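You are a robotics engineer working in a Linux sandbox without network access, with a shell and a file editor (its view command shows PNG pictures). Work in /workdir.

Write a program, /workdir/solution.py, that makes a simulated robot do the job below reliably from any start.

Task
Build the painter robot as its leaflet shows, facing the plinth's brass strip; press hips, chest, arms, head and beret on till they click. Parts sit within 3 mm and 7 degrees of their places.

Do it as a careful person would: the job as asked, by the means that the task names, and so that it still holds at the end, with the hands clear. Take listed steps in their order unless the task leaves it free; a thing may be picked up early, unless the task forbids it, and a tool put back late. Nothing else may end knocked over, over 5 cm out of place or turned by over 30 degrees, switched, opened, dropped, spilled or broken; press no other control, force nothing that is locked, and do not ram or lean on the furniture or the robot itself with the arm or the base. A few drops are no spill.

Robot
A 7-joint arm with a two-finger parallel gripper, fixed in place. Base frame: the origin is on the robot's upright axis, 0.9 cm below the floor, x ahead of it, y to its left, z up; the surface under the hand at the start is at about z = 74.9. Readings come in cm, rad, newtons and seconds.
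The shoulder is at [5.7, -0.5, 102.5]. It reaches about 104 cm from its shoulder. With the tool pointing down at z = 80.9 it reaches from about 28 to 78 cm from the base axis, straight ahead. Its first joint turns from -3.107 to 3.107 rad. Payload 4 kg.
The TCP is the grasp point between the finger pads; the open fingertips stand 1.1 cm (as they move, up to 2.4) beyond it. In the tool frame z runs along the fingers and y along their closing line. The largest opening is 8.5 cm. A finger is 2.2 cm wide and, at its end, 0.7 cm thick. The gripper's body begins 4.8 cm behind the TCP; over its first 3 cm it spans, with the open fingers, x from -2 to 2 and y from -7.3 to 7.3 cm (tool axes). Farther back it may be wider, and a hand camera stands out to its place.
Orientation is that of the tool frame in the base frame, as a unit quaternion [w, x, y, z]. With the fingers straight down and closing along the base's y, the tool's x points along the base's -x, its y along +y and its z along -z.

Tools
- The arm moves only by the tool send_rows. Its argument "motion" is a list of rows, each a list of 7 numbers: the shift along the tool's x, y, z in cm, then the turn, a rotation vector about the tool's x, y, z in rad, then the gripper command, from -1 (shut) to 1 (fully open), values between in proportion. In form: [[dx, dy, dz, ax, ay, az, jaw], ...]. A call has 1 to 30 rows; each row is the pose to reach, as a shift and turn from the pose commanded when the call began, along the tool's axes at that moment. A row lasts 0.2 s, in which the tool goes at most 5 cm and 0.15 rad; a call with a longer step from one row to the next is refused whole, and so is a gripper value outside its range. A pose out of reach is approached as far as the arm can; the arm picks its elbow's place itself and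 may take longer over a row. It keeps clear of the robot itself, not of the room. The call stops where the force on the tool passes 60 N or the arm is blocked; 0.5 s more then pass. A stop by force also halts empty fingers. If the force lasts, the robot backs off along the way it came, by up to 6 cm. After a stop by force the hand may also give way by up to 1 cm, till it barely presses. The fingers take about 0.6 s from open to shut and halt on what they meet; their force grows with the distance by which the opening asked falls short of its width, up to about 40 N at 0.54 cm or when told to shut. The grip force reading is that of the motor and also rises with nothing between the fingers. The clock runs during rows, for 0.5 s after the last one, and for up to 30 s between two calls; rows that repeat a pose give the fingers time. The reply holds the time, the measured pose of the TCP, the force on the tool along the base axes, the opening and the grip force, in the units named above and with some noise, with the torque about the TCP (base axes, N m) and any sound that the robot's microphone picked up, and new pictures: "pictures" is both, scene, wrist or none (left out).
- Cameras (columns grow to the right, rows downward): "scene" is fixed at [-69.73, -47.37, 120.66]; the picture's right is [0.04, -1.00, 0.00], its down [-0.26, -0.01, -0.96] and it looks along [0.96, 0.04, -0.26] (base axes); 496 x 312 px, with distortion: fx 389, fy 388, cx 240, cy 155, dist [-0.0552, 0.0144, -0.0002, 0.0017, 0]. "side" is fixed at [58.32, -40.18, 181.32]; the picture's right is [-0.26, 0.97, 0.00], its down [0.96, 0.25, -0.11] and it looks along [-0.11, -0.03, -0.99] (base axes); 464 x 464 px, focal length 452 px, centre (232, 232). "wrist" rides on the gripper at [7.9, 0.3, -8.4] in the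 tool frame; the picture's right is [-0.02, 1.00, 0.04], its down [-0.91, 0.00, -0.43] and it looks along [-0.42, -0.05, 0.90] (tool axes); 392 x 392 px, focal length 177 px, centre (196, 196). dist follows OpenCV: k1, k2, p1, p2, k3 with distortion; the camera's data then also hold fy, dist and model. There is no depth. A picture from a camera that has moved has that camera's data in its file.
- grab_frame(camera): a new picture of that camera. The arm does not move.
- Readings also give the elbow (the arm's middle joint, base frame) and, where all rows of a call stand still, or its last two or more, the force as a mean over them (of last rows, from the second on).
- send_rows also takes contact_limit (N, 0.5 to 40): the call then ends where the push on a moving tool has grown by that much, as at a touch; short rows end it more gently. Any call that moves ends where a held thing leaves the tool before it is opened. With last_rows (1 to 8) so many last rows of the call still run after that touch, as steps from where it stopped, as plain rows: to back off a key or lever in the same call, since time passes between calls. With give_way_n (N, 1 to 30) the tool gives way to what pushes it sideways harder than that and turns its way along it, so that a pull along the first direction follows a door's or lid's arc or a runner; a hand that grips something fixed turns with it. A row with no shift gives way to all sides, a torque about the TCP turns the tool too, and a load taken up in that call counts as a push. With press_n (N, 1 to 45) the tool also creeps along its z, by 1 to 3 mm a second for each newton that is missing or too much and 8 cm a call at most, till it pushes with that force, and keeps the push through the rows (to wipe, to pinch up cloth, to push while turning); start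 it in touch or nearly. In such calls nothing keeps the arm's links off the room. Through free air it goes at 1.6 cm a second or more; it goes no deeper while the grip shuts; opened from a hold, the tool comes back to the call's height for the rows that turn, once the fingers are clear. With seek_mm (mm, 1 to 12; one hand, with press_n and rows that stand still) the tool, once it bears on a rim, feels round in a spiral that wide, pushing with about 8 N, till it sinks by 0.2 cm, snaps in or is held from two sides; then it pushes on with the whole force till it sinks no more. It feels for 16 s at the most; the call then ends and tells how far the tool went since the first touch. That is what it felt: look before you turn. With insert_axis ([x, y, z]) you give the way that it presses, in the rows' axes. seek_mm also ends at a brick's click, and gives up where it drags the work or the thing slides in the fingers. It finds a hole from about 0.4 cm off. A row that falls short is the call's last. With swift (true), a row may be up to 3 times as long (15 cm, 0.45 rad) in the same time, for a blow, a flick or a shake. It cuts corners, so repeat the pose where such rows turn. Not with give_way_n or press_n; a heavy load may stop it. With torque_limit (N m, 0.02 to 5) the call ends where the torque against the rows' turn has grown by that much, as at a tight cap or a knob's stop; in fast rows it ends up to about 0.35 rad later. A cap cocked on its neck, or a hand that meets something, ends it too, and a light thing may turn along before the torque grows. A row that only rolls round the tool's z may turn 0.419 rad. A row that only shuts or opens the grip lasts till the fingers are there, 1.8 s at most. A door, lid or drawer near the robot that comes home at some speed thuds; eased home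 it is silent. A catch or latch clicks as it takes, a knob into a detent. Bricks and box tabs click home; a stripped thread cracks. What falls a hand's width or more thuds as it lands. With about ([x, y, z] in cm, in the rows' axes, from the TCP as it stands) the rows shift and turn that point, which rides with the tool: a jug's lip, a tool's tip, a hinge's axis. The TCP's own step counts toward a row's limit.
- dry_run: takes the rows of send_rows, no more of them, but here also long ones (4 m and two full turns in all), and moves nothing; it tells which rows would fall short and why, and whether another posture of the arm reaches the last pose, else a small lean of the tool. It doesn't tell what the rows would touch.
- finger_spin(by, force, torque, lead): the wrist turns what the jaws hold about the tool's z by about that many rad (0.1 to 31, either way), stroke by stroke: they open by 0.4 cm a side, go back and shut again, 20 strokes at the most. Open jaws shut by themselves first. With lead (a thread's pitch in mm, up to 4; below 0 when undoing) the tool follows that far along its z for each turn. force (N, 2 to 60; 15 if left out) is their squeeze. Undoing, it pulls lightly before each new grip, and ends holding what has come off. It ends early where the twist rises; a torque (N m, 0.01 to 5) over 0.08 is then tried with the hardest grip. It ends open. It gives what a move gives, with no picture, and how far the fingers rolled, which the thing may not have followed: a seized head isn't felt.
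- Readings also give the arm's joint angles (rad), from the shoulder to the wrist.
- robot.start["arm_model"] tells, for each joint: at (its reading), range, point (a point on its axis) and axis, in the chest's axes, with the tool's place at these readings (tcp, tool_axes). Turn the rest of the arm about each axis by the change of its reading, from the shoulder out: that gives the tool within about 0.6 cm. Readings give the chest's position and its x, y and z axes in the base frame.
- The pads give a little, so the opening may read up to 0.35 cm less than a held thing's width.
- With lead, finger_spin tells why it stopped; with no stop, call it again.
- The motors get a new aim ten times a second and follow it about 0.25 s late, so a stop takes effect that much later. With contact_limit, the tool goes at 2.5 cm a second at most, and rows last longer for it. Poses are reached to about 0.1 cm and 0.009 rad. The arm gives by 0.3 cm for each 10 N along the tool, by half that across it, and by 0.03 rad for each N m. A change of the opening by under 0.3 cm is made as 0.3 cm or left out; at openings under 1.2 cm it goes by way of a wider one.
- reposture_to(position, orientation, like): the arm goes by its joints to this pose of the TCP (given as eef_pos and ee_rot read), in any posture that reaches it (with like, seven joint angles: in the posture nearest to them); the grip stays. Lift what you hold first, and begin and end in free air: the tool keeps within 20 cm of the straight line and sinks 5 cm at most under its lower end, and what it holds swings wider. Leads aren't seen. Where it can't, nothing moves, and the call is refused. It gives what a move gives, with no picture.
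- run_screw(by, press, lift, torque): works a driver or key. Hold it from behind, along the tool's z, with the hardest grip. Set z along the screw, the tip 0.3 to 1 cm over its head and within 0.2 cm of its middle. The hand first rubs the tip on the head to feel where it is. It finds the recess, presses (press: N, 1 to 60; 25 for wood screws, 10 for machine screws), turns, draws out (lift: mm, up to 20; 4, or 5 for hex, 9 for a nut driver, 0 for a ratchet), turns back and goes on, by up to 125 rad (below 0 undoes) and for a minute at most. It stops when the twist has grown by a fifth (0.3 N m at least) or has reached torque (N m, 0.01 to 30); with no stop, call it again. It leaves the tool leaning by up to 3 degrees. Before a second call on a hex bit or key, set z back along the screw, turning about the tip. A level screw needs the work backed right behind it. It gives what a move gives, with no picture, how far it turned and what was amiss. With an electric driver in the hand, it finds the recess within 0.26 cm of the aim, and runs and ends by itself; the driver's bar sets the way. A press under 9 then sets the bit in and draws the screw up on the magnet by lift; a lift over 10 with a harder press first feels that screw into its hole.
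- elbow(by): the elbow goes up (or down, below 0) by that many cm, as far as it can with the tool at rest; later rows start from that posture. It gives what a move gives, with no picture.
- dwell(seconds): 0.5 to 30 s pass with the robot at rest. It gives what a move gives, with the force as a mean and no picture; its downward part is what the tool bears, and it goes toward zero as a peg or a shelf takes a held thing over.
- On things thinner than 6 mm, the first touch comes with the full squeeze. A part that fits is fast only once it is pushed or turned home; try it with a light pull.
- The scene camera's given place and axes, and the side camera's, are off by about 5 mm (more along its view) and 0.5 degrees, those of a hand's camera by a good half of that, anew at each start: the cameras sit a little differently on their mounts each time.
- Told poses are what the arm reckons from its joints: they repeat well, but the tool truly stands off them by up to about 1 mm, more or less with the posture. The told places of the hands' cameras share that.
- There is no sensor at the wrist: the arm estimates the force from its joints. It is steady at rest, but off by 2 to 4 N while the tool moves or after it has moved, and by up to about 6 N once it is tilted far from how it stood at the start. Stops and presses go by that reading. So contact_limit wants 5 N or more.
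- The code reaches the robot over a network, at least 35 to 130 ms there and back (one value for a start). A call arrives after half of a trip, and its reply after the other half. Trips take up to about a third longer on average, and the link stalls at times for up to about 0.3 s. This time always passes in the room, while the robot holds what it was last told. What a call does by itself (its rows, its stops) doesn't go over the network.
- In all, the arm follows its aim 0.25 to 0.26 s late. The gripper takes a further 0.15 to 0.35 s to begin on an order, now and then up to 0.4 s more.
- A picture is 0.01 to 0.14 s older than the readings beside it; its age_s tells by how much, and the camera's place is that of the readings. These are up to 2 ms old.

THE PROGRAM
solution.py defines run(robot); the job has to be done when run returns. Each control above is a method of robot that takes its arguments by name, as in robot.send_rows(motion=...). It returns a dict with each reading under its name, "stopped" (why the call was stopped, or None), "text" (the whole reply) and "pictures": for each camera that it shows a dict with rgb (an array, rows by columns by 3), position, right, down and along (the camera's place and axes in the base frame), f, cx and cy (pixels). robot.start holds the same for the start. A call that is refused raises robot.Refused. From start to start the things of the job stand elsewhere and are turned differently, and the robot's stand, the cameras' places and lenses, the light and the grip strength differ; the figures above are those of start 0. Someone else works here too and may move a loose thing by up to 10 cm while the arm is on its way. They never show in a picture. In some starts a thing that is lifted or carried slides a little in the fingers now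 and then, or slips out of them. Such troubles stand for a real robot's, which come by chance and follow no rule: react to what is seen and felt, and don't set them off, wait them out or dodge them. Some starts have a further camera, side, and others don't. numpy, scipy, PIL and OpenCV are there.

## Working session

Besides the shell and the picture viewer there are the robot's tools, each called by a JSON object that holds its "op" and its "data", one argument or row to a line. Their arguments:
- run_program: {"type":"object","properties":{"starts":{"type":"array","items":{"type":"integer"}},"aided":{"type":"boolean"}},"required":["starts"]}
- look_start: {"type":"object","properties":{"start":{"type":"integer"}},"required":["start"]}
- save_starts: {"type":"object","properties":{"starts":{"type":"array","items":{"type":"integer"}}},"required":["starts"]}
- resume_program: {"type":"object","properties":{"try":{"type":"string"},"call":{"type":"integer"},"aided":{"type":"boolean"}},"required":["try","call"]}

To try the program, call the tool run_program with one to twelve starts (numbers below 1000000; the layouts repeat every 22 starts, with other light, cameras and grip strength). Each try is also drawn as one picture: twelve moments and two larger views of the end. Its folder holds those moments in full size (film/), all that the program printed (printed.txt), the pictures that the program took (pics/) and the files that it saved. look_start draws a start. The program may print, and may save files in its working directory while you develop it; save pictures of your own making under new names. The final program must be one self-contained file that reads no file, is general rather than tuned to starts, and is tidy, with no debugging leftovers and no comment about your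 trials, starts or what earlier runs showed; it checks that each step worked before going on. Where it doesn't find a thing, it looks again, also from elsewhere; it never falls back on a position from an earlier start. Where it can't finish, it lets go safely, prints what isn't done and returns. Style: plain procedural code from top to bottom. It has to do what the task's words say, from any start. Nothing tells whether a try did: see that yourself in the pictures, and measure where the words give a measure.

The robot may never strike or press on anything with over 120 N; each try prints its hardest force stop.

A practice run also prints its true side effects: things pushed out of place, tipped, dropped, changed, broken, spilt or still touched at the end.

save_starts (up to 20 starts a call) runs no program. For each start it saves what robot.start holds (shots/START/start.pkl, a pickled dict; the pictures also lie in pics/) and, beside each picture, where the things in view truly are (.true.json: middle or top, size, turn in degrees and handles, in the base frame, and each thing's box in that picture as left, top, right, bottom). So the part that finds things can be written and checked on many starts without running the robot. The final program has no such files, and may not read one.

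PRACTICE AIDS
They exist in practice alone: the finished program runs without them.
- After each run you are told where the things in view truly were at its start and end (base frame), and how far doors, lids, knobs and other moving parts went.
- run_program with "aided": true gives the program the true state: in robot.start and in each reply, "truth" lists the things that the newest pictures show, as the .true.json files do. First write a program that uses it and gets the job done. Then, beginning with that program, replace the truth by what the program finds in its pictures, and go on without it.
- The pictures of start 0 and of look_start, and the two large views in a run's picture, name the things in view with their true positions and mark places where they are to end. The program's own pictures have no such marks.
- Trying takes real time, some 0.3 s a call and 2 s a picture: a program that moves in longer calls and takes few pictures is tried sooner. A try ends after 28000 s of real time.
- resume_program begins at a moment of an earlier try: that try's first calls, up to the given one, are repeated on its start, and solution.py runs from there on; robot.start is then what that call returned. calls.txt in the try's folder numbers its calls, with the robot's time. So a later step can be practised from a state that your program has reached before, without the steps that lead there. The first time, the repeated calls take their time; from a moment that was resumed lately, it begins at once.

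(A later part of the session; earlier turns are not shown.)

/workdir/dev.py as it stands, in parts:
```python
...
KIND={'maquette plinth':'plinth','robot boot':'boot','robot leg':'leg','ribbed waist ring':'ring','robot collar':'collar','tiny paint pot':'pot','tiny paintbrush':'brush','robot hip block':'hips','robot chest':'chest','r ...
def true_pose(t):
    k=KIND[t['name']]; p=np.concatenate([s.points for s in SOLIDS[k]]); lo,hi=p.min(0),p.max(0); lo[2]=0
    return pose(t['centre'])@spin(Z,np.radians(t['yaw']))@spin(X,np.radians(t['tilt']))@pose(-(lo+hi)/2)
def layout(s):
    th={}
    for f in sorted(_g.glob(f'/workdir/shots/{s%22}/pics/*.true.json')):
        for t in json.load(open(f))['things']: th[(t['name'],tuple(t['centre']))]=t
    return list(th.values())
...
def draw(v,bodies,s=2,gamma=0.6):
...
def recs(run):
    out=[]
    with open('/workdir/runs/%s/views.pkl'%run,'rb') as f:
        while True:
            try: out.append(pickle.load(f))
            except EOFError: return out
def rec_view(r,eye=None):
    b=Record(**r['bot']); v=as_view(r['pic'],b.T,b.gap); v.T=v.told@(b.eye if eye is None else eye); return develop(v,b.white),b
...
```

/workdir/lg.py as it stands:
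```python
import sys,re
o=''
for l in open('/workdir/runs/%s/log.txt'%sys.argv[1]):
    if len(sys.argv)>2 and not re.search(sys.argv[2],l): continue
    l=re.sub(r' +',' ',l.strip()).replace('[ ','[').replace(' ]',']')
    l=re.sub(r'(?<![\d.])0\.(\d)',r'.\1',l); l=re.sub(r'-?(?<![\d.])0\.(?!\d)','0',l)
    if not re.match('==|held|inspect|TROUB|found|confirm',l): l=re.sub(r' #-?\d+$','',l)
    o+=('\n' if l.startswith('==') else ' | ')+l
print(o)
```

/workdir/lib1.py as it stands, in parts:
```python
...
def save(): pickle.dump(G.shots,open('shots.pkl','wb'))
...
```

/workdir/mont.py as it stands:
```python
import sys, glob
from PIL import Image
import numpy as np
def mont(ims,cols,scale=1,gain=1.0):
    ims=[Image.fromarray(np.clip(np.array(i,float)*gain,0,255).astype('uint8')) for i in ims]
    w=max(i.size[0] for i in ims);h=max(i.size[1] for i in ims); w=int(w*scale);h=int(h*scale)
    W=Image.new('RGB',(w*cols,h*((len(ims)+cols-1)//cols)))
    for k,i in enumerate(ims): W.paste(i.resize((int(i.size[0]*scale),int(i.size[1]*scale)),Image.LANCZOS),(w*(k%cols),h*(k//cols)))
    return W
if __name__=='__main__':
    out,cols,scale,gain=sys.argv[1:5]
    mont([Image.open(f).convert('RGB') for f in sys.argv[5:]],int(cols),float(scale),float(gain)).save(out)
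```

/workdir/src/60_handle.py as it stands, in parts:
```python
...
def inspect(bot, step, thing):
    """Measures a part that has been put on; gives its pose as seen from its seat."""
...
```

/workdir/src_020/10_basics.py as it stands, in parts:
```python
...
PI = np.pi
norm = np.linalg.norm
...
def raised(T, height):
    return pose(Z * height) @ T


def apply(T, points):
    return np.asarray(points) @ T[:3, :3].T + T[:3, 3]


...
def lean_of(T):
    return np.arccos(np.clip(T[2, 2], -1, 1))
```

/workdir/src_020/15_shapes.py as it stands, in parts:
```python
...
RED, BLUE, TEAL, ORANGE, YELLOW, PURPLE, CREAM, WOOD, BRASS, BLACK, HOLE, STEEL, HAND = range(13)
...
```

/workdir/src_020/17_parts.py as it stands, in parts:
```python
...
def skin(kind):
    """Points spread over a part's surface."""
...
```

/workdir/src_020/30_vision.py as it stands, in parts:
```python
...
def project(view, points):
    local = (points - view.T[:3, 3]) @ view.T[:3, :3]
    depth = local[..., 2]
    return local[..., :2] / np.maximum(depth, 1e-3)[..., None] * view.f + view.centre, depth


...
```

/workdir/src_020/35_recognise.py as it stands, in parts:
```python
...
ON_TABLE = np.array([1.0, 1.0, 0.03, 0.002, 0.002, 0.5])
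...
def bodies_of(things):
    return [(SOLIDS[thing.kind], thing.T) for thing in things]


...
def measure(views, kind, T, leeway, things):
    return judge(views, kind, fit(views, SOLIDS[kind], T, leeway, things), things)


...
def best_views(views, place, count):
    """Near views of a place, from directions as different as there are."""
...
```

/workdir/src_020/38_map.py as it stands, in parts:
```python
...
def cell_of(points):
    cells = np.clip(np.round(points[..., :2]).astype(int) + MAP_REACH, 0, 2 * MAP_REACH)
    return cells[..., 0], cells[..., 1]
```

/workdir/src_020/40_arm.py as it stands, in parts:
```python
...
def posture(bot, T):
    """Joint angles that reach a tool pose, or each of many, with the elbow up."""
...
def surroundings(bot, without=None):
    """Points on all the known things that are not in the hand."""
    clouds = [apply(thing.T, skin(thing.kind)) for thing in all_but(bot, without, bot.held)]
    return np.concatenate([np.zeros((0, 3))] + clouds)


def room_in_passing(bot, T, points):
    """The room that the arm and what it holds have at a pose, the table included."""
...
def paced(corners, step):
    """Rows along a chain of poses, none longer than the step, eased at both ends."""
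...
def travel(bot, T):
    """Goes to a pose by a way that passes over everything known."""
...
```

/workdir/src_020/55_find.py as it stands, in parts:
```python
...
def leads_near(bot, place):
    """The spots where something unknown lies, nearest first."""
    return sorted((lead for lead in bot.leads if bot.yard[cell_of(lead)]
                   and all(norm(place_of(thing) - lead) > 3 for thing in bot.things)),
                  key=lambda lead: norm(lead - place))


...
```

View /workdir/runs/023_start47/film.png

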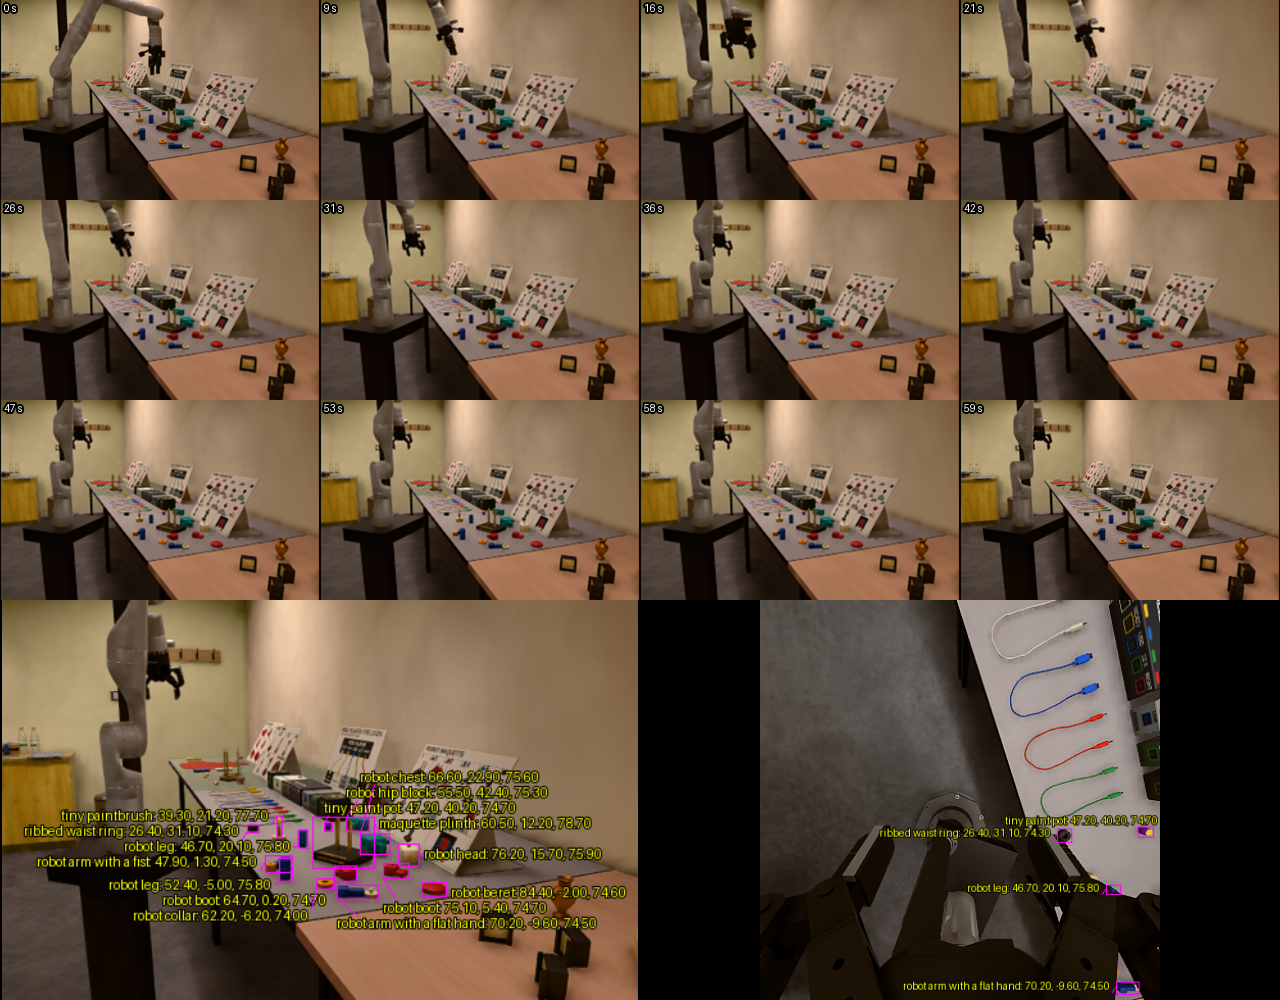

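```bash
cd /workdir && python lg.py 023_start59 | tail -5 | cut -c1-1800; cat runs/023_start59/printed.txt | head
```

```text
== beret 1672.6 #273 | found beret q.84 .99 .0 .13 #276 | plan True 4.9 2.9 tilts .0 .0 | confirm [.01 -.03 0] 1.0 .78 #277 | gripped 4.96 [0 .03 .01] bias [.08 .02 -.18] [-.001 -.023 0] | figure [.06 0] .02 | Q .0 2.8 | TROUBLE the plinth is not where it was [54.7 -5.9 28.7] #279 | held [.03 -.02 .01] [.002 .004 0] .63 beret q.84 #280
== beret 1729.4 #283 | found beret q.82 .99 .0 .14 #286 | plan True 4.9 2.9 tilts .0 .0 | confirm [0 .01 0] 1.0 .79 #287 | gripped 4.99 [-.04 .02 0] bias [.07 .01 -.17] [.003 -.021 0] | figure [.06 .01] .023 | Q .0 2.8 | TROUBLE the plinth is not where it was [54.7 -5.9 28.6] #289 | held [0 -.01 .01] [.002 .004 0] .65 beret q.82 #290
== beret 1786.2 #293 | found beret q.84 .99 .0 .13 #296 | plan True 4.9 2.9 tilts .0 .0 | confirm [.01 -.01 0] 1.0 .77 #297 | gripped 4.96 [-.04 .02 -.02] bias [.09 .02 -.19] [-.001 -.018 0] | figure [-.04 0] -.014 | Q .0 2.7 | TROUBLE the plinth is not where it was [54.7 -5.9 28.6] #299 | held [-.05 0 .03] [0 0 0] .66 beret q.84 #300
== beret 1842.0 #303 | found beret q.85 .99 .0 .14 #306 | plan True 4.9 2.9 tilts .0 .0 | confirm [-.01 0 0] 1.0 .79 #307 | gripped 4.99 [.01 .03 -.06] bias [.07 .02 -.15] [-.001 -.023 0] | figure [.04 0] .013 | Q .0 2.8 | TROUBLE the plinth is not where it was [54.7 -5.8 28.6] #309 | held [.03 .01 .02] [0 .002 0] .67 beret q.85 #310
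== beret 1899.3 #313 | found beret q.82 .99 .0 .14 #316 | plan True 4.9 2.9 tilts .0 .0 | confirm [-.01 0 0] 1.0 .79 #317 | gripped 4.96 [.03 .02 0] bias [.05 .01 -.12] [-.001 -.029 0] | figure [-.06 -.02] .045 | Q .0 2.7 | TROUBLE the plinth is not where it was [54.7 -5.8 28.7] #319 | end real 1616 cpu 101 calls 1075 [[.07, .004], [.136, .007]]
the leg slipped from the fingers
the plinth is not where it was
the arm did not reach a pose
the plinth is not where it was
the plinth is not where it was
the plinth is not where it was
the plinth is not where it was
the plinth is not where it was
the plinth is not where it was
the plinth is not where it was
```

View /workdir/runs/023_start59/film.png

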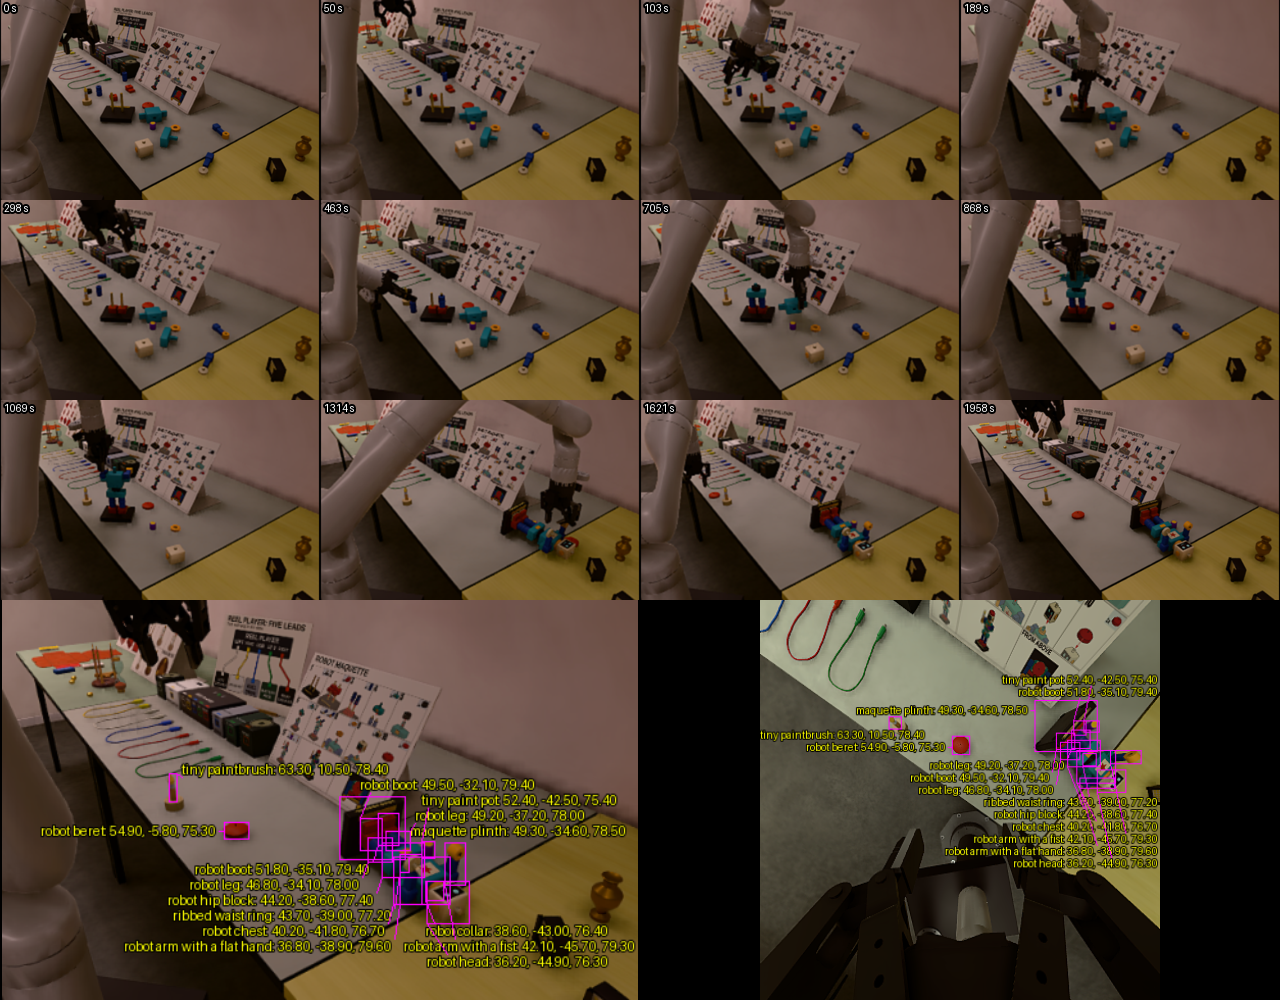

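```bash
cd /workdir && python lg.py 023_start59 | grep -A2 "== head" | cut -c1-1500; python - <<'E'
from dev import *
R=recs('023_start59')
print([(i,R[i]['call']) for i in range(176,190)])
E
```

```text
== head 1125.0 #168 | found head q.68 .96 .0 .04 #174 | plan True 5.4 4.3 tilts .0 .0 | confirm [-.01 -.04 0] .94 .64 #175 | gripped 5.36 [0 .01 -.06] bias [.05 .01 -.09] [.002 -.001 -.001] | figure [-.03 -.06] .001 | Q .66 4.4 | carrier [.02 .03 0] chest q.58 | held [.03 .01 -.02] [.003 .003 0] .59 head q.68 #177 | touch False .66 [.02 -.02] [-.5 -1.4 6.7] | down True .41 [-1.3 -1.5 2.4] | heard: snap | press 49 [.03 .01 -.48] [-2.6 -1.7 13.2] True | figure [-.02 -.01] .001 | Q .59 6.7 | inspect [.02 -.02 -.08] [.004 -.002 -.014] .88 head q.56 #179
== beret 1189.9 #179 | found beret q.86 .99 .0 .1 #182 | plan True 4.9 4.4 tilts .0 .0 | confirm [.03 -.06 0] 1.0 .74 #183 | gripped 4.99 [0 .02 .03] bias [.07 .02 -.19] [-.002 -.029 0] | figure [.01 0] .008 | Q .0 2.7 | TROUBLE the plinth is not where it was [54.6 -5.9 28.7] #185 | off [-.21 .03 .02] [.003 -.005 .003] [-.702 .75 -.04 1.655 .038 .744 .117] | held [.04 .01 -.02] [.001 .009 -.001] .54 beret q.86 #186
== beret 1248.9 #189 | gone pot .01 | found beret q.44 .88 .0 .07 #192 | plan True 4.9 2.9 tilts .0 .0 | off [.01 -.07 -.33] [.009 .001 -.01] [-.627 .735 .126 1.618 -.129 .796 .061] | off [.02 -.03 -.3] [.003 .009 -.003] [-.621 .731 .129 1.628 -.127 .78 .052] | off [.02 .03 -.27] [.007 .003 .001] [-.625 .735 .127 1.621 -.131 .791 .054] | TROUBLE the arm did not reach a pose [44.8 -32.5 6.3] #192
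[(176, 640), (177, 643), (178, 657), (179, 659), (180, 661), (181, 663), (182, 665), (183, 668), (184, 672), (185, 675), (186, 679), (187, 687), (188, 689), (189, 691)]
```

```bash
cd /workdir && sed -n '660,677p' runs/023_start59/texts.txt | sed 's/| chest position.*1.0\]\]//; s/| ee_rot[^|]*//; s/| ft_torque[^|]*//; s/| gripper_force[^|]*//; s/| joints allow[^|]*//; s/| mean force[^|]*//' | cut -c1-420; python - <<'E'
from dev import *
R=recs('023_start59')
ims=[]
for i in range(179,187):
    v,b=rec_view(R[i]); ims.append(draw(v,bodies_of(b.things),1))
import inspect; print(inspect.getsource(mont))
from PIL import Image
Image.fromarray(np.vstack([np.hstack(ims[:4]),np.hstack(ims[4:])])).save('pics/m.png')
E
```

```text
659 time: 1194.7 | eef_pos: [72.34, -2.46, 85.17] | force: [-1.3, 1.3, 1.4] | finger_gap: 6.63 | joint angles: [0.44, 1.03, 0.567, 1.056, 0.063, 1.056, -1.712] | elbow: [39.09, 14.8, 123.9] 
660 time: 1195.4 | eef_pos: [72.33, -2.47, 85.25] | force: [-1.2, 1.4, 1.3] | finger_gap: 6.63 | joint angles: [0.44, 1.028, 0.567, 1.056, 0.063, 1.056, -1.71] | elbow: [39.0, 14.79, 123.88] 
661 time: 1199.1 | eef_pos: [54.4, -22.17, 85.87] | force: [-0.4, 0.0, 1.7] | finger_gap: 6.63 | joint angles: [-0.401, 0.56, 0.093, 1.817, -0.236, 0.482, -0.202] | elbow: [26.41, -9.3, 138.1] 
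662 time: 1199.8 | eef_pos: [54.42, -22.18, 85.96] | force: [-0.7, 0.0, 1.7] | finger_gap: 6.63 | joint angles: [-0.4, 0.56, 0.094, 1.815, -0.236, 0.483, -0.204] | elbow: [26.39, -9.2, 138.11] 
663 time: 1204.6 | eef_pos: [53.21, -22.61, 89.41] | force: [-0.1, 1.2, 1.2] | finger_gap: 6.63 | joint angles: [-0.737, 0.702, -0.497, 1.443, 0.353, 1.086, 1.709] | elbow: [25.6, -18.5, 134.81] 
664 time: 1205.4 | eef_pos: [53.22, -22.62, 89.37] | force: [-0.8, -0.5, 0.9] | finger_gap: 6.63 | joint angles: [-0.737, 0.703, -0.497, 1.44, 0.351, 1.087, 1.707] | elbow: [25.6, -18.59, 134.69] 
665 time: 1207.7 | eef_pos: [53.22, -22.62, 89.38] | force: [-1.0, -0.3, 1.1] | finger_gap: 6.17 | joint angles: [-0.737, 0.703, -0.497, 1.442, 0.351, 1.087, 1.707] | elbow: [25.6, -18.61, 134.82] 
666 time: 1211.7 | eef_pos: [63.9, -16.06, 80.27] | force: [-0.5, 1.1, 2.5] | finger_gap: 6.17 | joint angles: [-0.363, 0.935, -0.188, 1.201, 0.178, 1.025, 0.44] | elbow: [37.42, -12.49, 127.59] 
667 time: 1212.4 | eef_pos: [63.92, -16.06, 80.32] | force: [-0.8, 0.9, 2.7] | finger_gap: 6.17 | joint angles: [-0.361, 0.932, -0.187, 1.204, 0.18, 1.019, 0.44] | elbow: [37.31, -12.51, 127.7] 
668 time: 1213.2 | eef_pos: [63.99, -16.06, 79.63] | force: [-1.5, 0.8, 1.9] | finger_gap: 6.17 | joint angles: [-0.361, 0.942, -0.185, 1.206, 0.18, 1.007, 0.44] | elbow: [37.59, -12.49, 127.31] 
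669 time: 1215.3 | eef_pos: [63.98, -16.09, 76.66] | force: [-0.9, 0.2, 2.7] | finger_gap: 6.17 | joint angles: [-0.358, 0.986, -0.178, 1.223, 0.185, 0.949, 0.435] | elbow: [38.59, -12.8, 125.81] 
670 time: 1217.0 | eef_pos: [63.98, -16.1, 76.7] | force: [-1.1, 0.4, 2.6] | finger_gap: 4.99 | joint angles: [-0.358, 0.984, -0.178, 1.223, 0.185, 0.949, 0.435] | elbow: [38.58, -12.78, 125.89] 
671 time: 1217.7 | eef_pos: [63.98, -16.09, 76.7] | force: [-1.1, 0.3, 2.5] | finger_gap: 4.99 | joint angles: [-0.358, 0.984, -0.178, 1.223, 0.185, 0.949, 0.435] | elbow: [38.58, -12.78, 125.89] 
672 time: 1219.9 | eef_pos: [63.94, -16.09, 80.63] | force: [-1.3, -0.6, -0.5] | finger_gap: 4.99 | joint angles: [-0.361, 0.929, -0.185, 1.203, 0.176, 1.025, 0.443] | elbow: [37.3, -12.38, 127.79] 
673 time: 1225.0 | eef_pos: [54.57, -5.89, 102.95] | force: [-0.6, 0.1, 2.9] | finger_gap: 4.99 | joint angles: [-0.003, 0.443, 0.192, 1.342, -0.084, 1.36, -1.326] | elbow: [24.19, -0.61, 140.41] 
674 time: 1225.8 | eef_pos: [54.57, -5.89, 102.94] | force: [-0.5, 0.1, 3.0] | finger_gap: 4.99 | joint angles: [-0.003, 0.443, 0.192, 1.344, -0.084, 1.36, -1.326] | elbow: [24.11, -0.59, 140.42] 
675 time: 1227.0 | eef_pos: [54.58, -5.9, 104.19] | force: [-1.1, -0.4, 0.6] | finger_gap: 4.99 | joint angles: [-0.002, 0.436, 0.194, 1.312, -0.082, 1.396, -1.326] | elbow: [23.91, -0.6, 140.52] 
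676 time: 1230.9 | eef_pos: [44.8, -30.92, 79.06] | force: [0.6, 0.1, 1.6] | finger_gap: 4.99 | joint angles: [-0.702, 0.75, -0.04, 1.655, 0.038, 0.744, 0.117] | elbow: [27.59, -18.9, 133.29] 
def mont(ims,cols,scale=1,gain=1.0):
    ims=[Image.fromarray(np.clip(np.array(i,float)*gain,0,255).astype('uint8')) for i in ims]
    w=max(i.size[0] for i in ims);h=max(i.size[1] for i in ims); w=int(w*scale);h=int(h*scale)
    W=Image.new('RGB',(w*cols,h*((len(ims)+cols-1)//cols)))
    for k,i in enumerate(ims): W.paste(i.resize((int(i.size[0]*scale),int(i.size[1]*scale)),Image.LANCZOS),(w*(k%cols),h*(k//cols)))
    return W
```

View /workdir/pics/m.png

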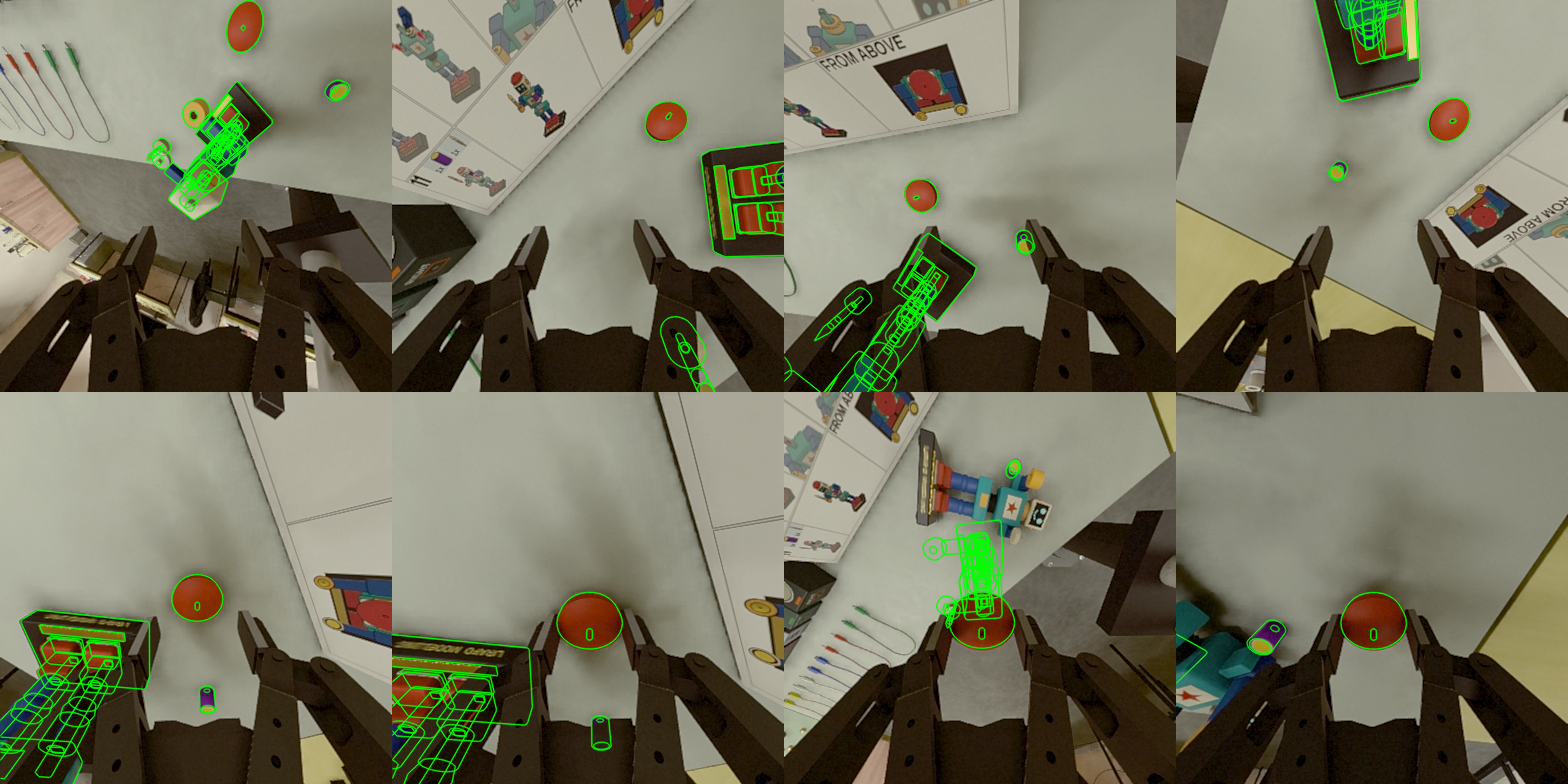

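```bash
cd /workdir && sed -n '671,675p' runs/023_start59/calls.txt | cut -c1-300; sed -n '673,675p' runs/023_start59/texts.txt; cat > tway.py <<'E'
from dev import *
R=recs('023_start59')
v,b=rec_view(R[184]); v2,b2=rec_view(R[185])
b2.aim=raised(b.aim,4); goal=b2.T.copy(); b2.T=b2.aim; b2.joints=np.array([-0.361, 0.929, -0.185, 1.203, 0.176, 1.025, 0.443])
def move(bot,*c,step=3.5):
    pts=surroundings(bot)
    for T in paced([bot.aim,*c],step): print(T[:3,3].round(1),round(PI-lean_of(T),2),round(room_in_passing(bot,T,pts),1),posture(bot,T))
import dev; dev.move=move
travel(b2,goal)
print(b2.plinth.T)
E
python tway.py
```

```text
671 1217.7 s send_rows
672 1219.9 s send_rows
673 1225.0 s send_rows
674 1225.8 s send_rows
675 1227.0 s send_rows
672 time: 1219.9 | eef_pos: [63.94, -16.09, 80.63] | ee_rot: [0.001, 0.99, 0.142, 0.0] | force: [-1.3, -0.6, -0.5] | ft_torque: [0.0, -0.25, 0.07] | finger_gap: 4.99 | gripper_force: 41.4 | joint angles: [-0.361, 0.929, -0.185, 1.203, 0.176, 1.025, 0.443] | elbow: [37.3, -12.38, 127.79] | joints allow a turn about the tool's z of: [4.189, -2.967] | chest position: [-0.0, -0.02, 102.48] | chest axes: [[1.0, 0.0, 0.0], [0.0, 1.0, 0.0], [0.0, 0.0, 1.0]]
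673 time: 1225.0 | eef_pos: [54.57, -5.89, 102.95] | ee_rot: [-0.001, 0.725, -0.689, 0.002] | force: [-0.6, 0.1, 2.9] | ft_torque: [0.0, -0.2, 0.13] | finger_gap: 4.99 | gripper_force: 41.4 | joint angles: [-0.003, 0.443, 0.192, 1.342, -0.084, 1.36, -1.326] | elbow: [24.19, -0.61, 140.41] | joints allow a turn about the tool's z of: [2.443, -5.236] | chest position: [-0.0, -0.02, 102.48] | chest axes: [[1.0, 0.0, 0.0], [0.0, 1.0, 0.0], [0.0, 0.0, 1.0]]
674 time: 1225.8 | eef_pos: [54.57, -5.89, 102.94] | ee_rot: [-0.001, 0.725, -0.688, 0.002] | force: [-0.5, 0.1, 3.0] | mean force: [-0.45, 0.09, 2.93] | ft_torque: [0.0, -0.2, 0.13] | finger_gap: 4.99 | gripper_force: 41.5 | joint angles: [-0.003, 0.443, 0.192, 1.344, -0.084, 1.36, -1.326] | elbow: [24.11, -0.59, 140.42] | joints allow a turn about the tool's z of: [2.443, -5.236] | chest position: [-0.0, -0.02, 102.48] | chest axes: [[1.0, 0.0, 0.0], [0.0, 1.0, 0.0], [0.0, 0.0, 1.0]]
[ 63.9 -16.1  82. ] 0.0 -0.2 [-0.27  0.9  -0.    1.2   0.    1.05  0.55]
[ 63.9 -16.1  85.3] 0.0 -0.7 [-0.27  0.86 -0.    1.16  0.    1.12  0.55]
[ 63.9 -16.1  88.6] 0.0 0.2 [-0.27  0.82 -0.    1.12  0.    1.2   0.55]
[ 63.9 -16.1  92. ] 0.0 1.6 [-0.27  0.8  -0.    1.07  0.    1.28  0.55]
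[ 63.9 -16.1  95.3] 0.0 2.0 [-0.27  0.77 -0.    1.    0.    1.37  0.55]
[ 63.8 -15.7  97.9] 0.0 3.0 [-0.27  0.75 -0.    0.95  0.    1.43  0.49]
[ 63.5 -15.   98.6] 0.0 3.7 [-0.26  0.74 -0.    0.97  0.    1.44  0.36]
[ 63.2 -14.3  98.6] 0.0 3.7 [-0.24  0.72 -0.    0.99  0.    1.42  0.23]
[ 62.7 -13.6  98.6] 0.0 3.7 [-0.23  0.71 -0.    1.02  0.    1.41  0.09]
[ 62.3 -12.9  98.6] 0.0 3.7 [-0.22  0.69 -0.    1.06  0.    1.39 -0.04]
[ 61.7 -12.1  98.6] 0.0 3.5 [-0.21  0.67 -0.    1.09  0.    1.38 -0.18]
[ 61.3 -11.6 100. ] 0.0 3.4 [-0.21  0.65 -0.    1.08  0.    1.41 -0.28]
[ 60.9 -11.2 103.3] 0.0 3.2 [-0.2   0.63 -0.    1.02  0.    1.5  -0.36]
[ 60.3 -10.5 103.7] 0.0 3.5 [-0.19  0.61 -0.    1.04  0.    1.49 -0.48]
[ 59.6  -9.8 103.9] 0.0 3.5 [-0.18  0.58 -0.    1.08  0.    1.48 -0.62]
[ 58.9  -9.1 104.5] 0.0 3.5 [-0.17  0.56 -0.    1.1   0.    1.48 -0.75]
[ 58.1  -8.4 104.5] 0.0 3.5 [-0.16  0.53 -0.    1.14  0.    1.46 -0.88]
[ 57.2  -7.7 104.5] 0.0 3.5 [-0.15  0.51 -0.    1.18  0.    1.45 -1.02]
[ 56.3  -7.1 104.8] 0.0 3.8 [-0.14  0.48 -0.    1.22  0.    1.44 -1.15]
[ 55.4  -6.4 104.8] 0.0 3.8 [-0.13  0.46 -0.    1.26  0.    1.42 -1.29]
[ 54.6  -5.9 104.3] 0.0 3.3 [-0.12  0.44 -0.    1.3   0.    1.39 -1.4 ]
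[ 54.6  -5.9 102.9] 0.0 2.0 [-0.12  0.44 -0.    1.34  0.    1.36 -1.4 ]
[[-0.07 -1.   -0.   54.52]
 [ 1.   -0.07 -0.   -5.86]
 [ 0.   -0.    1.   74.26]
 [ 0.    0.    0.    1.  ]]
```

```bash
cd /workdir && python lg.py 023_start53 | sed 's/| off \[[^|]*//g' | awk 'NR==1 || /== collar/' | cut -c1-1200; echo; python lg.py 023_start49 | sed 's/| off \[[^|]*//g' | awk 'NR==1 || /== head/' | cut -c1-1200; cat src/35_recognise.py
```

```text
 | calibrated [.28 -.3 -.58] [-.0015 -.0021 .0009] [61.34 -24.52 74.25] plinth q.63 | survey plinth q.63, ring q.90, boot q.80, boot q.80, chest q.78, beret q.77, hips q.74, leg q.72, leg q.67, head q.67, palm q.62, stand q.61, brush q.45, pot q.43 ['fist', 'collar'] | touched [.29 -.3 -.6] [-.0022 -.0018 .0009] 74.32 plinth q.63 ['collar'] | hardest 2.28
== collar 1098.2 #190 | look far [61. -25. 74.] | TROUBLE no grip on the collar leads to its place [48.1 -31.2 10.4] #196
== collar 1142.9 #199 | found collar q.22 .58 1.51 3.49 #202 | plan True 3.5 14.0 tilts .76 .87 | TROUBLE the arm stopped in row 22: the force on the tool passed its limit at 60 N (the readings are from after the stop); the commanded pose is now the measured one [59. -30.3 18.3] #202
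== collar 1188.5 #205 | look far [59. -28. 74.] | look far [61. -25. 74.] | new survey | new survey | TROUBLE the arm did not reach a pose [42.5 -34.4 34.1] #258
== collar 1400.7 #261 | look far [59. -28. 74.] | look far [61. -25. 74.] | new survey | new survey | TROUBLE the arm did not reach a pose [41.8 -34.6 34.1] #311
== collar 1612.7 #314 | look far [59. -28. 74.] | look far [61. -25. 74.] | new survey | new survey | TROUBLE the arm did not reach a pose [42.3 -34.4 34.1] #364
== collar 1823.9 #367 | look far [59. -28. 74.] | look far [61. -25. 74.] | TROUBLE no grip on the collar leads to its place [49.5 -33. 9.7] #376
== collar 1879.8 #379 | TROUBLE no grip on the collar leads to its place [45.9 -23.1 11.] #382
== collar 1917.5 #385 | TROUBLE no grip on the collar leads to its place [72.4 -17.7 11.1] #388 
== collar 1955.1 #391 | look far [57. -27. 74.] | look far [61. -25. 74.] | new survey | new survey | TROUBLE the arm did not reach a pose [42.4 -34.4 34.1] #447
== collar 2190.6 #450 | look far [57. -27. 74.] | look far [61. -25. 74.] | TROUBLE no grip on the collar leads to its place [49.5 -33. 9.5] #459
== collar 2245.6 #462 | TROUBLE no grip on the collar leads to its place [48.4 -20.4 12.9] #465
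== collar 2281.1 #468 | TROUBLE no grip on the collar leads to its place [48.3 -20.4 12.3] #471 | end real 1693 cpu 174 calls 1190 [[.068, .004], [.124, .007]]

 | calibrated [.11 0 .05] [-.0004 .0006 .0061] [22.69 -43.29 73.1] plinth q.74 | survey plinth q.74, boot q.84, ring q.81, boot q.80, hips q.78, leg q.78, beret q.78, chest q.73, palm q.73, leg q.73, fist q.68, collar q.67, brush q.62, pot q.53, stand q.34 ['head'] | touched [.09 .02 .01] [-.0004 .002 .0052] 73.25 plinth q.74 [] | hardest 2.19
== head 898.4 #126 | look far [7. -85. 73.] | look far [23. -43. 73.] | new survey | new survey | TROUBLE the arm did not reach a pose [42.2 -34.5 34.2] #183
== head 1142.1 #186 | look far [-8. -69. 73.] | look far [23. -43. 73.] | new survey | new survey | end real 1136 cpu 111 calls 713 [[.07, .004], [.117, .007]]

# ---------------------------------------------------------------- recognising and measuring

ON_TABLE = np.array([1.0, 1.0, 0.03, 0.002, 0.002, 0.5])
ANY_WAY = np.array([1.0, 1.0, 1.0, 0.3, 0.3, 0.3])
STANDING = np.array([0.4, 0.4, 0.002, 2e-4, 2e-4, 0.1])
CELL = 0.4
MAIN_COLOUR = {'plinth': BLACK, 'boot': RED, 'leg': BLUE, 'hips': TEAL, 'ring': BLACK,
               'chest': TEAL, 'fist': BLUE, 'palm': BLUE, 'collar': ORANGE, 'head': CREAM,
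               'beret': RED, 'pot': PURPLE, 'brush': ORANGE, 'stand': WOOD}


def bodies_of(things):
    return [(SOLIDS[thing.kind], thing.T) for thing in things]


def in_the_way(view, T, things):
    """The hand, and those of some things that may hide or border a body in a view."""
    way = unit(T[:3, 3] - view.T[:3, 3])
    return [view.hand] + bodies_of([
        thing for thing in things if norm(np.cross(place_of(thing) - view.T[:3, 3], way)) < 13])


def edge_terms(view, solids, T, others, window, count=160):
    line = outline(view, solids, T, others, count)
    if not len(line.points):
        return np.zeros((0, 3)), np.zeros((0, 3)), np.zeros(0), np.zeros(0)
    miss, clear = find_edges(view, line, window)
    world = apply(T, line.points)
    telling = ~(np.isin(line.inner, (BLACK, HOLE)) & np.isin(line.outer, (BLACK, HAND)))
    return (world[telling], edge_slopes(view, world, line.normals)[telling], miss[telling],
            (clear / (1 + (4 * miss / window) ** 2))[telling])


def fit(views, solids, T, leeway, things, windows=(6, 4, 3, 2, 2), axes=np.eye(3)):
    """The pose near T at which a body's outline lies best on the edges in the views."""
    pivot = np.mean([piece.middle for piece in solids], axis=0)
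    prior = np.kron(np.eye(2), axes) / leeway
    now = T
    for window in windows:
        about = apply(now, pivot)
        H = prior @ prior.T
        g = H @ np.r_[apply(T, pivot) - about, turn_of(T @ inv(now))]
        for view in views:
            world, slopes, miss, weight = edge_terms(view, solids, now,
                                                     in_the_way(view, now, things), window)
            J = np.c_[slopes, np.cross(world - about, slopes)]
            weight = weight * (2 / window) ** 2
            H, g = H + J.T @ (J * weight[:, None]), g + J.T @ (weight * miss)
        now = nudged(now, np.linalg.solve(H, g), about)
    return now


def judge(views, kind, T, things):
    """How well the views bear out a part at a pose: its colours, its edges, and in all."""
    rows = []
    for view in views:
        others = in_the_way(view, T, things)
        pixels, depth = project(view, apply(T, skin(kind)))
        low, high = np.maximum(pixels.min(0), 0), np.minimum(pixels.max(0), view.size - 1)
        if depth.min() < 2 or (high - low).min() < 1:
            continue
        grid = np.stack(np.meshgrid(*np.linspace(low, high, 26).T), -1).reshape(-1, 2)
        _, colour, body, _ = cast(view.T[:3, 3], rays(view, grid), [(SOLIDS[kind], T)] + others)
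        column, row = np.round(grid[body == 0]).astype(int).T
        cell = (high - low).prod() / 25 ** 2 * (depth.mean() / view.f) ** 2
        weight = edge_terms(view, SOLIDS[kind], T, others, 4, 120)[3]
        like = view.like[colour[body == 0], row, column] / 255
        rows.append((len(like) * cell, like.sum() * cell, len(weight), weight.sum()))
    area, painted, length, edged = np.sum(rows + [(1e-6, 0, 3, 0)], axis=0)
    colours, edges = painted / area, edged / length
    return Record(kind=kind, T=T, colours=colours, quality=colours * edges,
                  shown=area / aspects(kind)[3].mean(),
                  merit=(painted - 0.45 * area) / max(len(rows), 1) * (0.3 + edges))


def measure(views, kind, T, leeway, things):
    return judge(views, kind, fit(views, SOLIDS[kind], T, leeway, things), things)


@functools.lru_cache(maxsize=None)
def aspects(kind):
    """For many lines of sight: coloured points spread over what shows of a part, and its area."""
    k = np.arange(150) + 0.5
    height, angle = 1 - k / 75, k * 2.39996
    ways = np.c_[np.sqrt(1 - height ** 2)[:, None] * np.c_[np.cos(angle), np.sin(angle)], height]
    found = []
    for way in ways:
        across = unit(np.cross(way, (0.3, 0.5, 0.8)))
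        axes = np.array([across, np.cross(way, across)])
        flat = (skin(kind) - centre_of(kind)) @ axes.T
        grid = np.stack(np.meshgrid(*np.linspace(flat.min(0), flat.max(0), 22).T), -1)
        eye = centre_of(kind) - 60 * way
        sights = unit(60 * way + grid.reshape(-1, 2) @ axes)
        reach, colour, body, _ = cast(eye, sights, [(SOLIDS[kind], np.eye(4))])
        hits = np.flatnonzero(body == 0)
        some = hits[np.linspace(0, len(hits) - 1, 70).astype(int)]
        found.append((eye + sights[some] * reach[some, None], colour[some],
                      len(hits) * np.ptp(flat, axis=0).prod() / 21 ** 2))
    return (ways, *map(np.array, zip(*found)))


def cover(view, bodies, margin):
    """The pixels that some bodies take up in a view."""
    mask = np.zeros(view.rgb.shape[:2], np.uint8)
    for solids, T in bodies:
        for piece in solids:
            pixels, depth = project(view, apply(T, piece.points))
            if (depth > 0.5).sum() > 2:
                cv2.fillConvexPoly(mask, cv2.convexHull(np.round(pixels[depth > 0.5]).astype(
                    np.int32)), 1)
    return cv2.dilate(mask, np.ones((2 * margin + 1,) * 2, np.uint8)) > 0


def pixels_at(view, points, masked):
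    """Rows and columns of points in a view, and which of them it shows."""
    pixels, depth = project(view, points)
    column, row = np.moveaxis(np.clip(pixels + 0.5, 0, view.size - 1).astype(int), -1, 0)
    inside = (depth > 2) & (pixels.min(-1) > 0) & (pixels < view.size - 1).all(-1)
    return row, column, inside & ~masked[row, column]


def guesses(views, masks, kind, place, count):
    """The poses of a part lying near a place that best match the colours in the views."""
    ways, points, colours, areas = aspects(kind)
    shifts = np.mgrid[-3:4, -3:4, :1].reshape(3, -1).T * np.sqrt(areas.max()) / 7
    found = []
    for rest in rests(kind):
        yaws = [0] if kind in ROUND and abs(rest.T[2, 2]) > 0.99 else np.arange(24) * PI / 12
        poses = np.array([pose(place, Z * yaw) @ rest.T for yaw in yaws])
        score = 0
        for view, mask in zip(views, masks):
            n = ((unit(place - view.T[:3, 3]) @ poses[:, :3, :3]) @ ways.T).argmax(1)
            world = points[n] @ np.swapaxes(poses[:, :3, :3], 1, 2) + poses[:, None, :3, 3]
            row, column, shown = pixels_at(view, world + shifts[:, None, None], mask)
            like = view.like[colours[n], row, column] / 255
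            score = score + ((like - 0.45) * shown).mean(2) * areas[n]
        best = score.max(0)
        found += [(best[k] * (1 if rest.firm else 0.9), pose(shifts[score[:, k].argmax()]) @ poses[k])
                  for k in np.flatnonzero((best >= np.roll(best, 1)) & (best >= np.roll(best, -1)))]
    found.sort(key=lambda guess: -guess[0])
    return [T for score, T in found[:count] if score > max(0.7 * found[0][0], 0)]


def best_views(views, place, count):
    """Near views of a place, from directions as different as there are."""
    left = [view for view in views if pixels_at(view, place + Z, view.blocked)[2]]
    chosen = []
    while left and len(chosen) < count:
        ways = [unit(view.T[:3, 3] - place) for view in chosen]
        merits = [min([0.6] + [norm(unit(view.T[:3, 3] - place) - way) for way in ways])
                  / norm(view.T[:3, 3] - place) ** 2 for view in left]
        chosen.append(left.pop(int(np.argmax(merits))))
    return chosen


def colour_patches(views, masks, colours, grid):
    """The colour, middle and area of each patch of a grid on whose colour the views agree."""
    votes, count = np.zeros((len(colours),) + grid.shape[:2]), 0
    for view, mask in zip(views, masks):
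        row, column, shown = pixels_at(view, grid, mask)
        votes += view.like[colours][:, row, column] * shown / 255
        count = count + shown
    for colour, share in zip(colours, votes / np.maximum(count, min(len(views), 2.5))):
        labels, _ = ndimage.label(ndimage.binary_fill_holes(
            share > (0.25 if colour == PURPLE else 0.52)))
        depth = ndimage.distance_transform_edt(labels)
        for k, window in enumerate(ndimage.find_objects(labels)):
            inside = labels[window] == k + 1
            if inside.sum() > 1:
                yield (colour, np.average(grid[window][inside], 0, depth[window][inside]),
                       inside.sum() * CELL ** 2)


def offers_for(views, masks, kind, place, things):
    """Measured poses in which a part may be lying at a place."""
    offers = [measure(views, kind, T, ON_TABLE, things)
              for T in guesses(views, masks, kind, place, 5)]
    offers.sort(key=lambda offer: -offer.merit)
    near = min(norm(view.T[:3, 3] - place) for view in views) < 26
    for offer in offers[:2]:
        if kind in FRONT_MARKED:
            offers.append(judge(views, kind, offer.T @ spin(Z, PI), things))
        if near and offers[0].quality < 0.55:
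            offers.append(measure(views, kind, offer.T, ANY_WAY, things))
            offers[-1].merit *= 0.8
    for offer in offers:
        offer.merit *= 1.04 if offer.T[2, 2] > 0.98 else 1
    return offers


def recognise(views, kinds, middle, radius, known, yard=None):
    """Parts of the given kinds that lie round a place at its level, apart from the known ones."""
    steps = np.arange(-radius, radius, CELL)
    grid = np.stack(np.meshgrid(steps, steps, [0]), -1)[:, :, 0] + middle
    colours = sorted({MAIN_COLOUR[kind] for kind in kinds})
    things, tried = list(known), []
    for height in (0.8, 0.8, 3.2):
        above = [([piece for piece in solids if apply(T, piece.points)[:, 2].max() > middle[2] + 0.3],
                  T) for solids, T in bodies_of(things)]
        masks = {id(view): view.blocked | cover(view, above, 1) for view in views}
        offers = [measure(best_views(views, place_of(thing), 3), 'brush', raised(thing.T, 0.4),
                          ON_TABLE / 5, things) for thing in things
                  if thing.kind == 'stand' and 'brush' in kinds]
        for colour, place, area in colour_patches(views, masks.values(), colours, grid + Z * height):
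            place[2] = middle[2]
            near = best_views(views, place, 3)
            if (len(near) < 2 or (yard is not None and not yard[cell_of(place)])
                    or any(colour == other and norm(place - spot) < 0.7 for other, spot in tried)):
                continue
            tried.append((colour, place))
            for kind in kinds:
                least = 0.01 if kind in ('pot', 'brush') else 0.06
                if MAIN_COLOUR[kind] == colour and least < area / aspects(kind)[3].max() < 3:
                    offers += offers_for(near, [masks[id(view)] for view in near], kind, place, things)
        for offer in sorted(offers, key=lambda offer: -offer.merit):
            if offer.quality > 0.22 and offer.merit > 0 and not any(
                    overlap(offer, other) for other in things):
                things.append(offer)
    return sorted(things[len(known):], key=lambda thing: -thing.quality)


def overlap(one, other):
    """Whether two things would take up the same room."""
    offset = one.T[:3, 3] - other.T[:3, 3]
    if {one.kind, other.kind} == {'brush', 'stand'}:
        return norm(offset) < 2 and abs(offset[2]) < 0.2
    for a, b in ((one, other), (other, one)) if norm(offset) < 15 else ():
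        points = apply(inv(b.T) @ a.T, 0.8 * skin(a.kind) + 0.2 * centre_of(a.kind))
        depth = np.min([(points @ piece.planes[:, :3].T + piece.planes[:, 3]).max(1)
                        for piece in SOLIDS[b.kind]], axis=0)
        if (depth < 0).mean() > 0.15:
            return True
    return False
```

```bash
cd /workdir && cat src/25_colour.py && cat > tmiss.py <<'E'
from dev import *
from PIL import Image
rows=[]
for run,s,kind,col in (('023_start53',53,'collar',ORANGE),('023_start53',53,'fist',BLUE),('023_start49',49,'head',CREAM)):
    R=recs(run); t=[t for t in layout(s) if KIND.get(t['name'])==kind][0]
    b=Record(**R[30]['bot']); P=np.array(t['centre']); print(kind,P,t['tilt'],b.table,b.white,'yard',b.yard[cell_of(P)],'lead',min(norm(l-P) for l in b.leads),len(b.leads))
    print([np.round(l[:2]).tolist() for l in leads_near(b,b.plinth.T[:3,3])])
    vs=[rec_view(Record(**r).__dict__|{'bot':r['bot']|{'white':b.white}},b.eye)[0] for r in R[:25]]
    near=best_views(vs,P,4); ims=[]
    for v in near:
        px=project(v,P[None])[0][0].round().astype(int)
        pad=lambda a:np.pad(a,((24,24),(24,24),(0,0)))[px[1]:px[1]+48,px[0]:px[0]+48]
        ims+= [cv2.resize(pad(v.rgb),None,fx=4,fy=4,interpolation=cv2.INTER_NEAREST),cv2.resize(pad(np.repeat(v.like[col][...,None],3,2).astype('uint8')),None,fx=4,fy=4,interpolation=cv2.INTER_NEAREST)]
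        print(round(norm(v.T[:3,3]-P)),end=' ')
    T=true_pose(t); T[2,3]+=b.table-apply(T,skin(kind))[:,2].min()
    m=measure(near[:3],kind,T,ON_TABLE,[]); print(m.quality,m.colours,m.merit)
    rows.append(np.hstack(ims))
Image.fromarray(np.vstack(rows)).save('pics/m.png')
E
OMP_NUM_THREADS=1 python tmiss.py
```

```text
# ---------------------------------------------------------------- colours

# Hue, its leeway (degrees), least and most saturation, least brightness; the table is white.
PAINTS = {RED: (4, 16, 0.42, 2, 0.2), BLUE: (223, 18, 0.3, 2, 0.1), TEAL: (180, 19, 0.3, 2, 0.1),
          ORANGE: (36, 12, 0.58, 2, 0.35), YELLOW: (49, 10, 0.55, 2, 0.5),
          PURPLE: (283, 24, 0.4, 2, 0.15), CREAM: (45, 22, 0.09, 0.62, 0.4),
          WOOD: (38, 12, 0.2, 0.8, 0.45), BRASS: (41, 15, 0.4, 2, 0.15)}


def ramp(value, middle, width):
    return np.clip((value - middle) / width + 0.5, 0, 1)


def develop(view, white):
    """Adds to a view how much each pixel looks like each paint, from 0 to 255."""
    balanced = (view.rgb / white).astype(np.float32)
    hue, saturation, value = cv2.split(cv2.cvtColor(balanced, cv2.COLOR_RGB2HSV))
    like = np.zeros((HAND + 1,) + hue.shape, np.float32)
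    for colour, (middle, leeway, least, most, darkest) in PAINTS.items():
        like[colour] = (ramp(abs(wrap(hue - middle, 360)), leeway, -8)
                        * ramp(saturation, least, 0.04 + 0.3 * least)
                        * ramp(saturation, most, -0.15) * ramp(value, darkest, 0.1)
                        * ramp(saturation * value, min(least, 0.15), 0.08))
    like[BLACK] = ramp(value, 0.55, -0.4) * ramp(saturation * value, 0.17, -0.1)
    like[HOLE] = ramp(value, 0.7, -0.4)
    like[STEEL] = ramp(saturation, 0.45, -0.2)
    view.shade, view.like = balanced, np.round(255 * like).astype(np.uint8)
    return view
collar [67.2 10.6 74.9] 0 74.24847162366417 [224. 199. 183.] yard True lead 0.6533422449804358 29
[[73.0, -40.0], [81.0, -31.0], [74.0, -5.0], [40.0, -10.0], [87.0, -35.0], [34.0, -16.0], [67.0, 11.0], [25.0, -28.0], [82.0, 6.0], [68.0, -64.0], [22.0, -32.0], [101.0, -38.0], [100.0, -46.0], [104.0, -40.0], [111.0, 0.0], [109.0, 5.0], [111.0, 7.0], [108.0, 40.0], [99.0, 46.0]]
43 48 46 47 0.16022493571591062 0.2712523608175629 -1.5712097027352654
fist [73.6 -4.9 75.4] 0 74.24847162366417 [224. 199. 183.] yard True lead 1.1598493946660453 29
[[73.0, -40.0], [81.0, -31.0], [74.0, -5.0], [40.0, -10.0], [87.0, -35.0], [34.0, -16.0], [67.0, 11.0], [25.0, -28.0], [82.0, 6.0], [68.0, -64.0], [22.0, -32.0], [101.0, -38.0], [100.0, -46.0], [104.0, -40.0], [111.0, 0.0], [109.0, 5.0], [111.0, 7.0], [108.0, 40.0], [99.0, 46.0]]
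24 40 45 42 0.377795542412548 0.5828086469726798 2.351512802014117
head [ -7.4 -51.   76.9] 0 73.09545103789915 [149. 137. 136.] yard True lead 37.844288186734055 14
[[47.0, -79.0], [5.0, -87.0], [47.0, -84.0], [47.0, -88.0], [33.0, -98.0], [83.0, -77.0]]
41 45 43 55 0.5644123766886926 0.949854577540865 11.150331530639104
```

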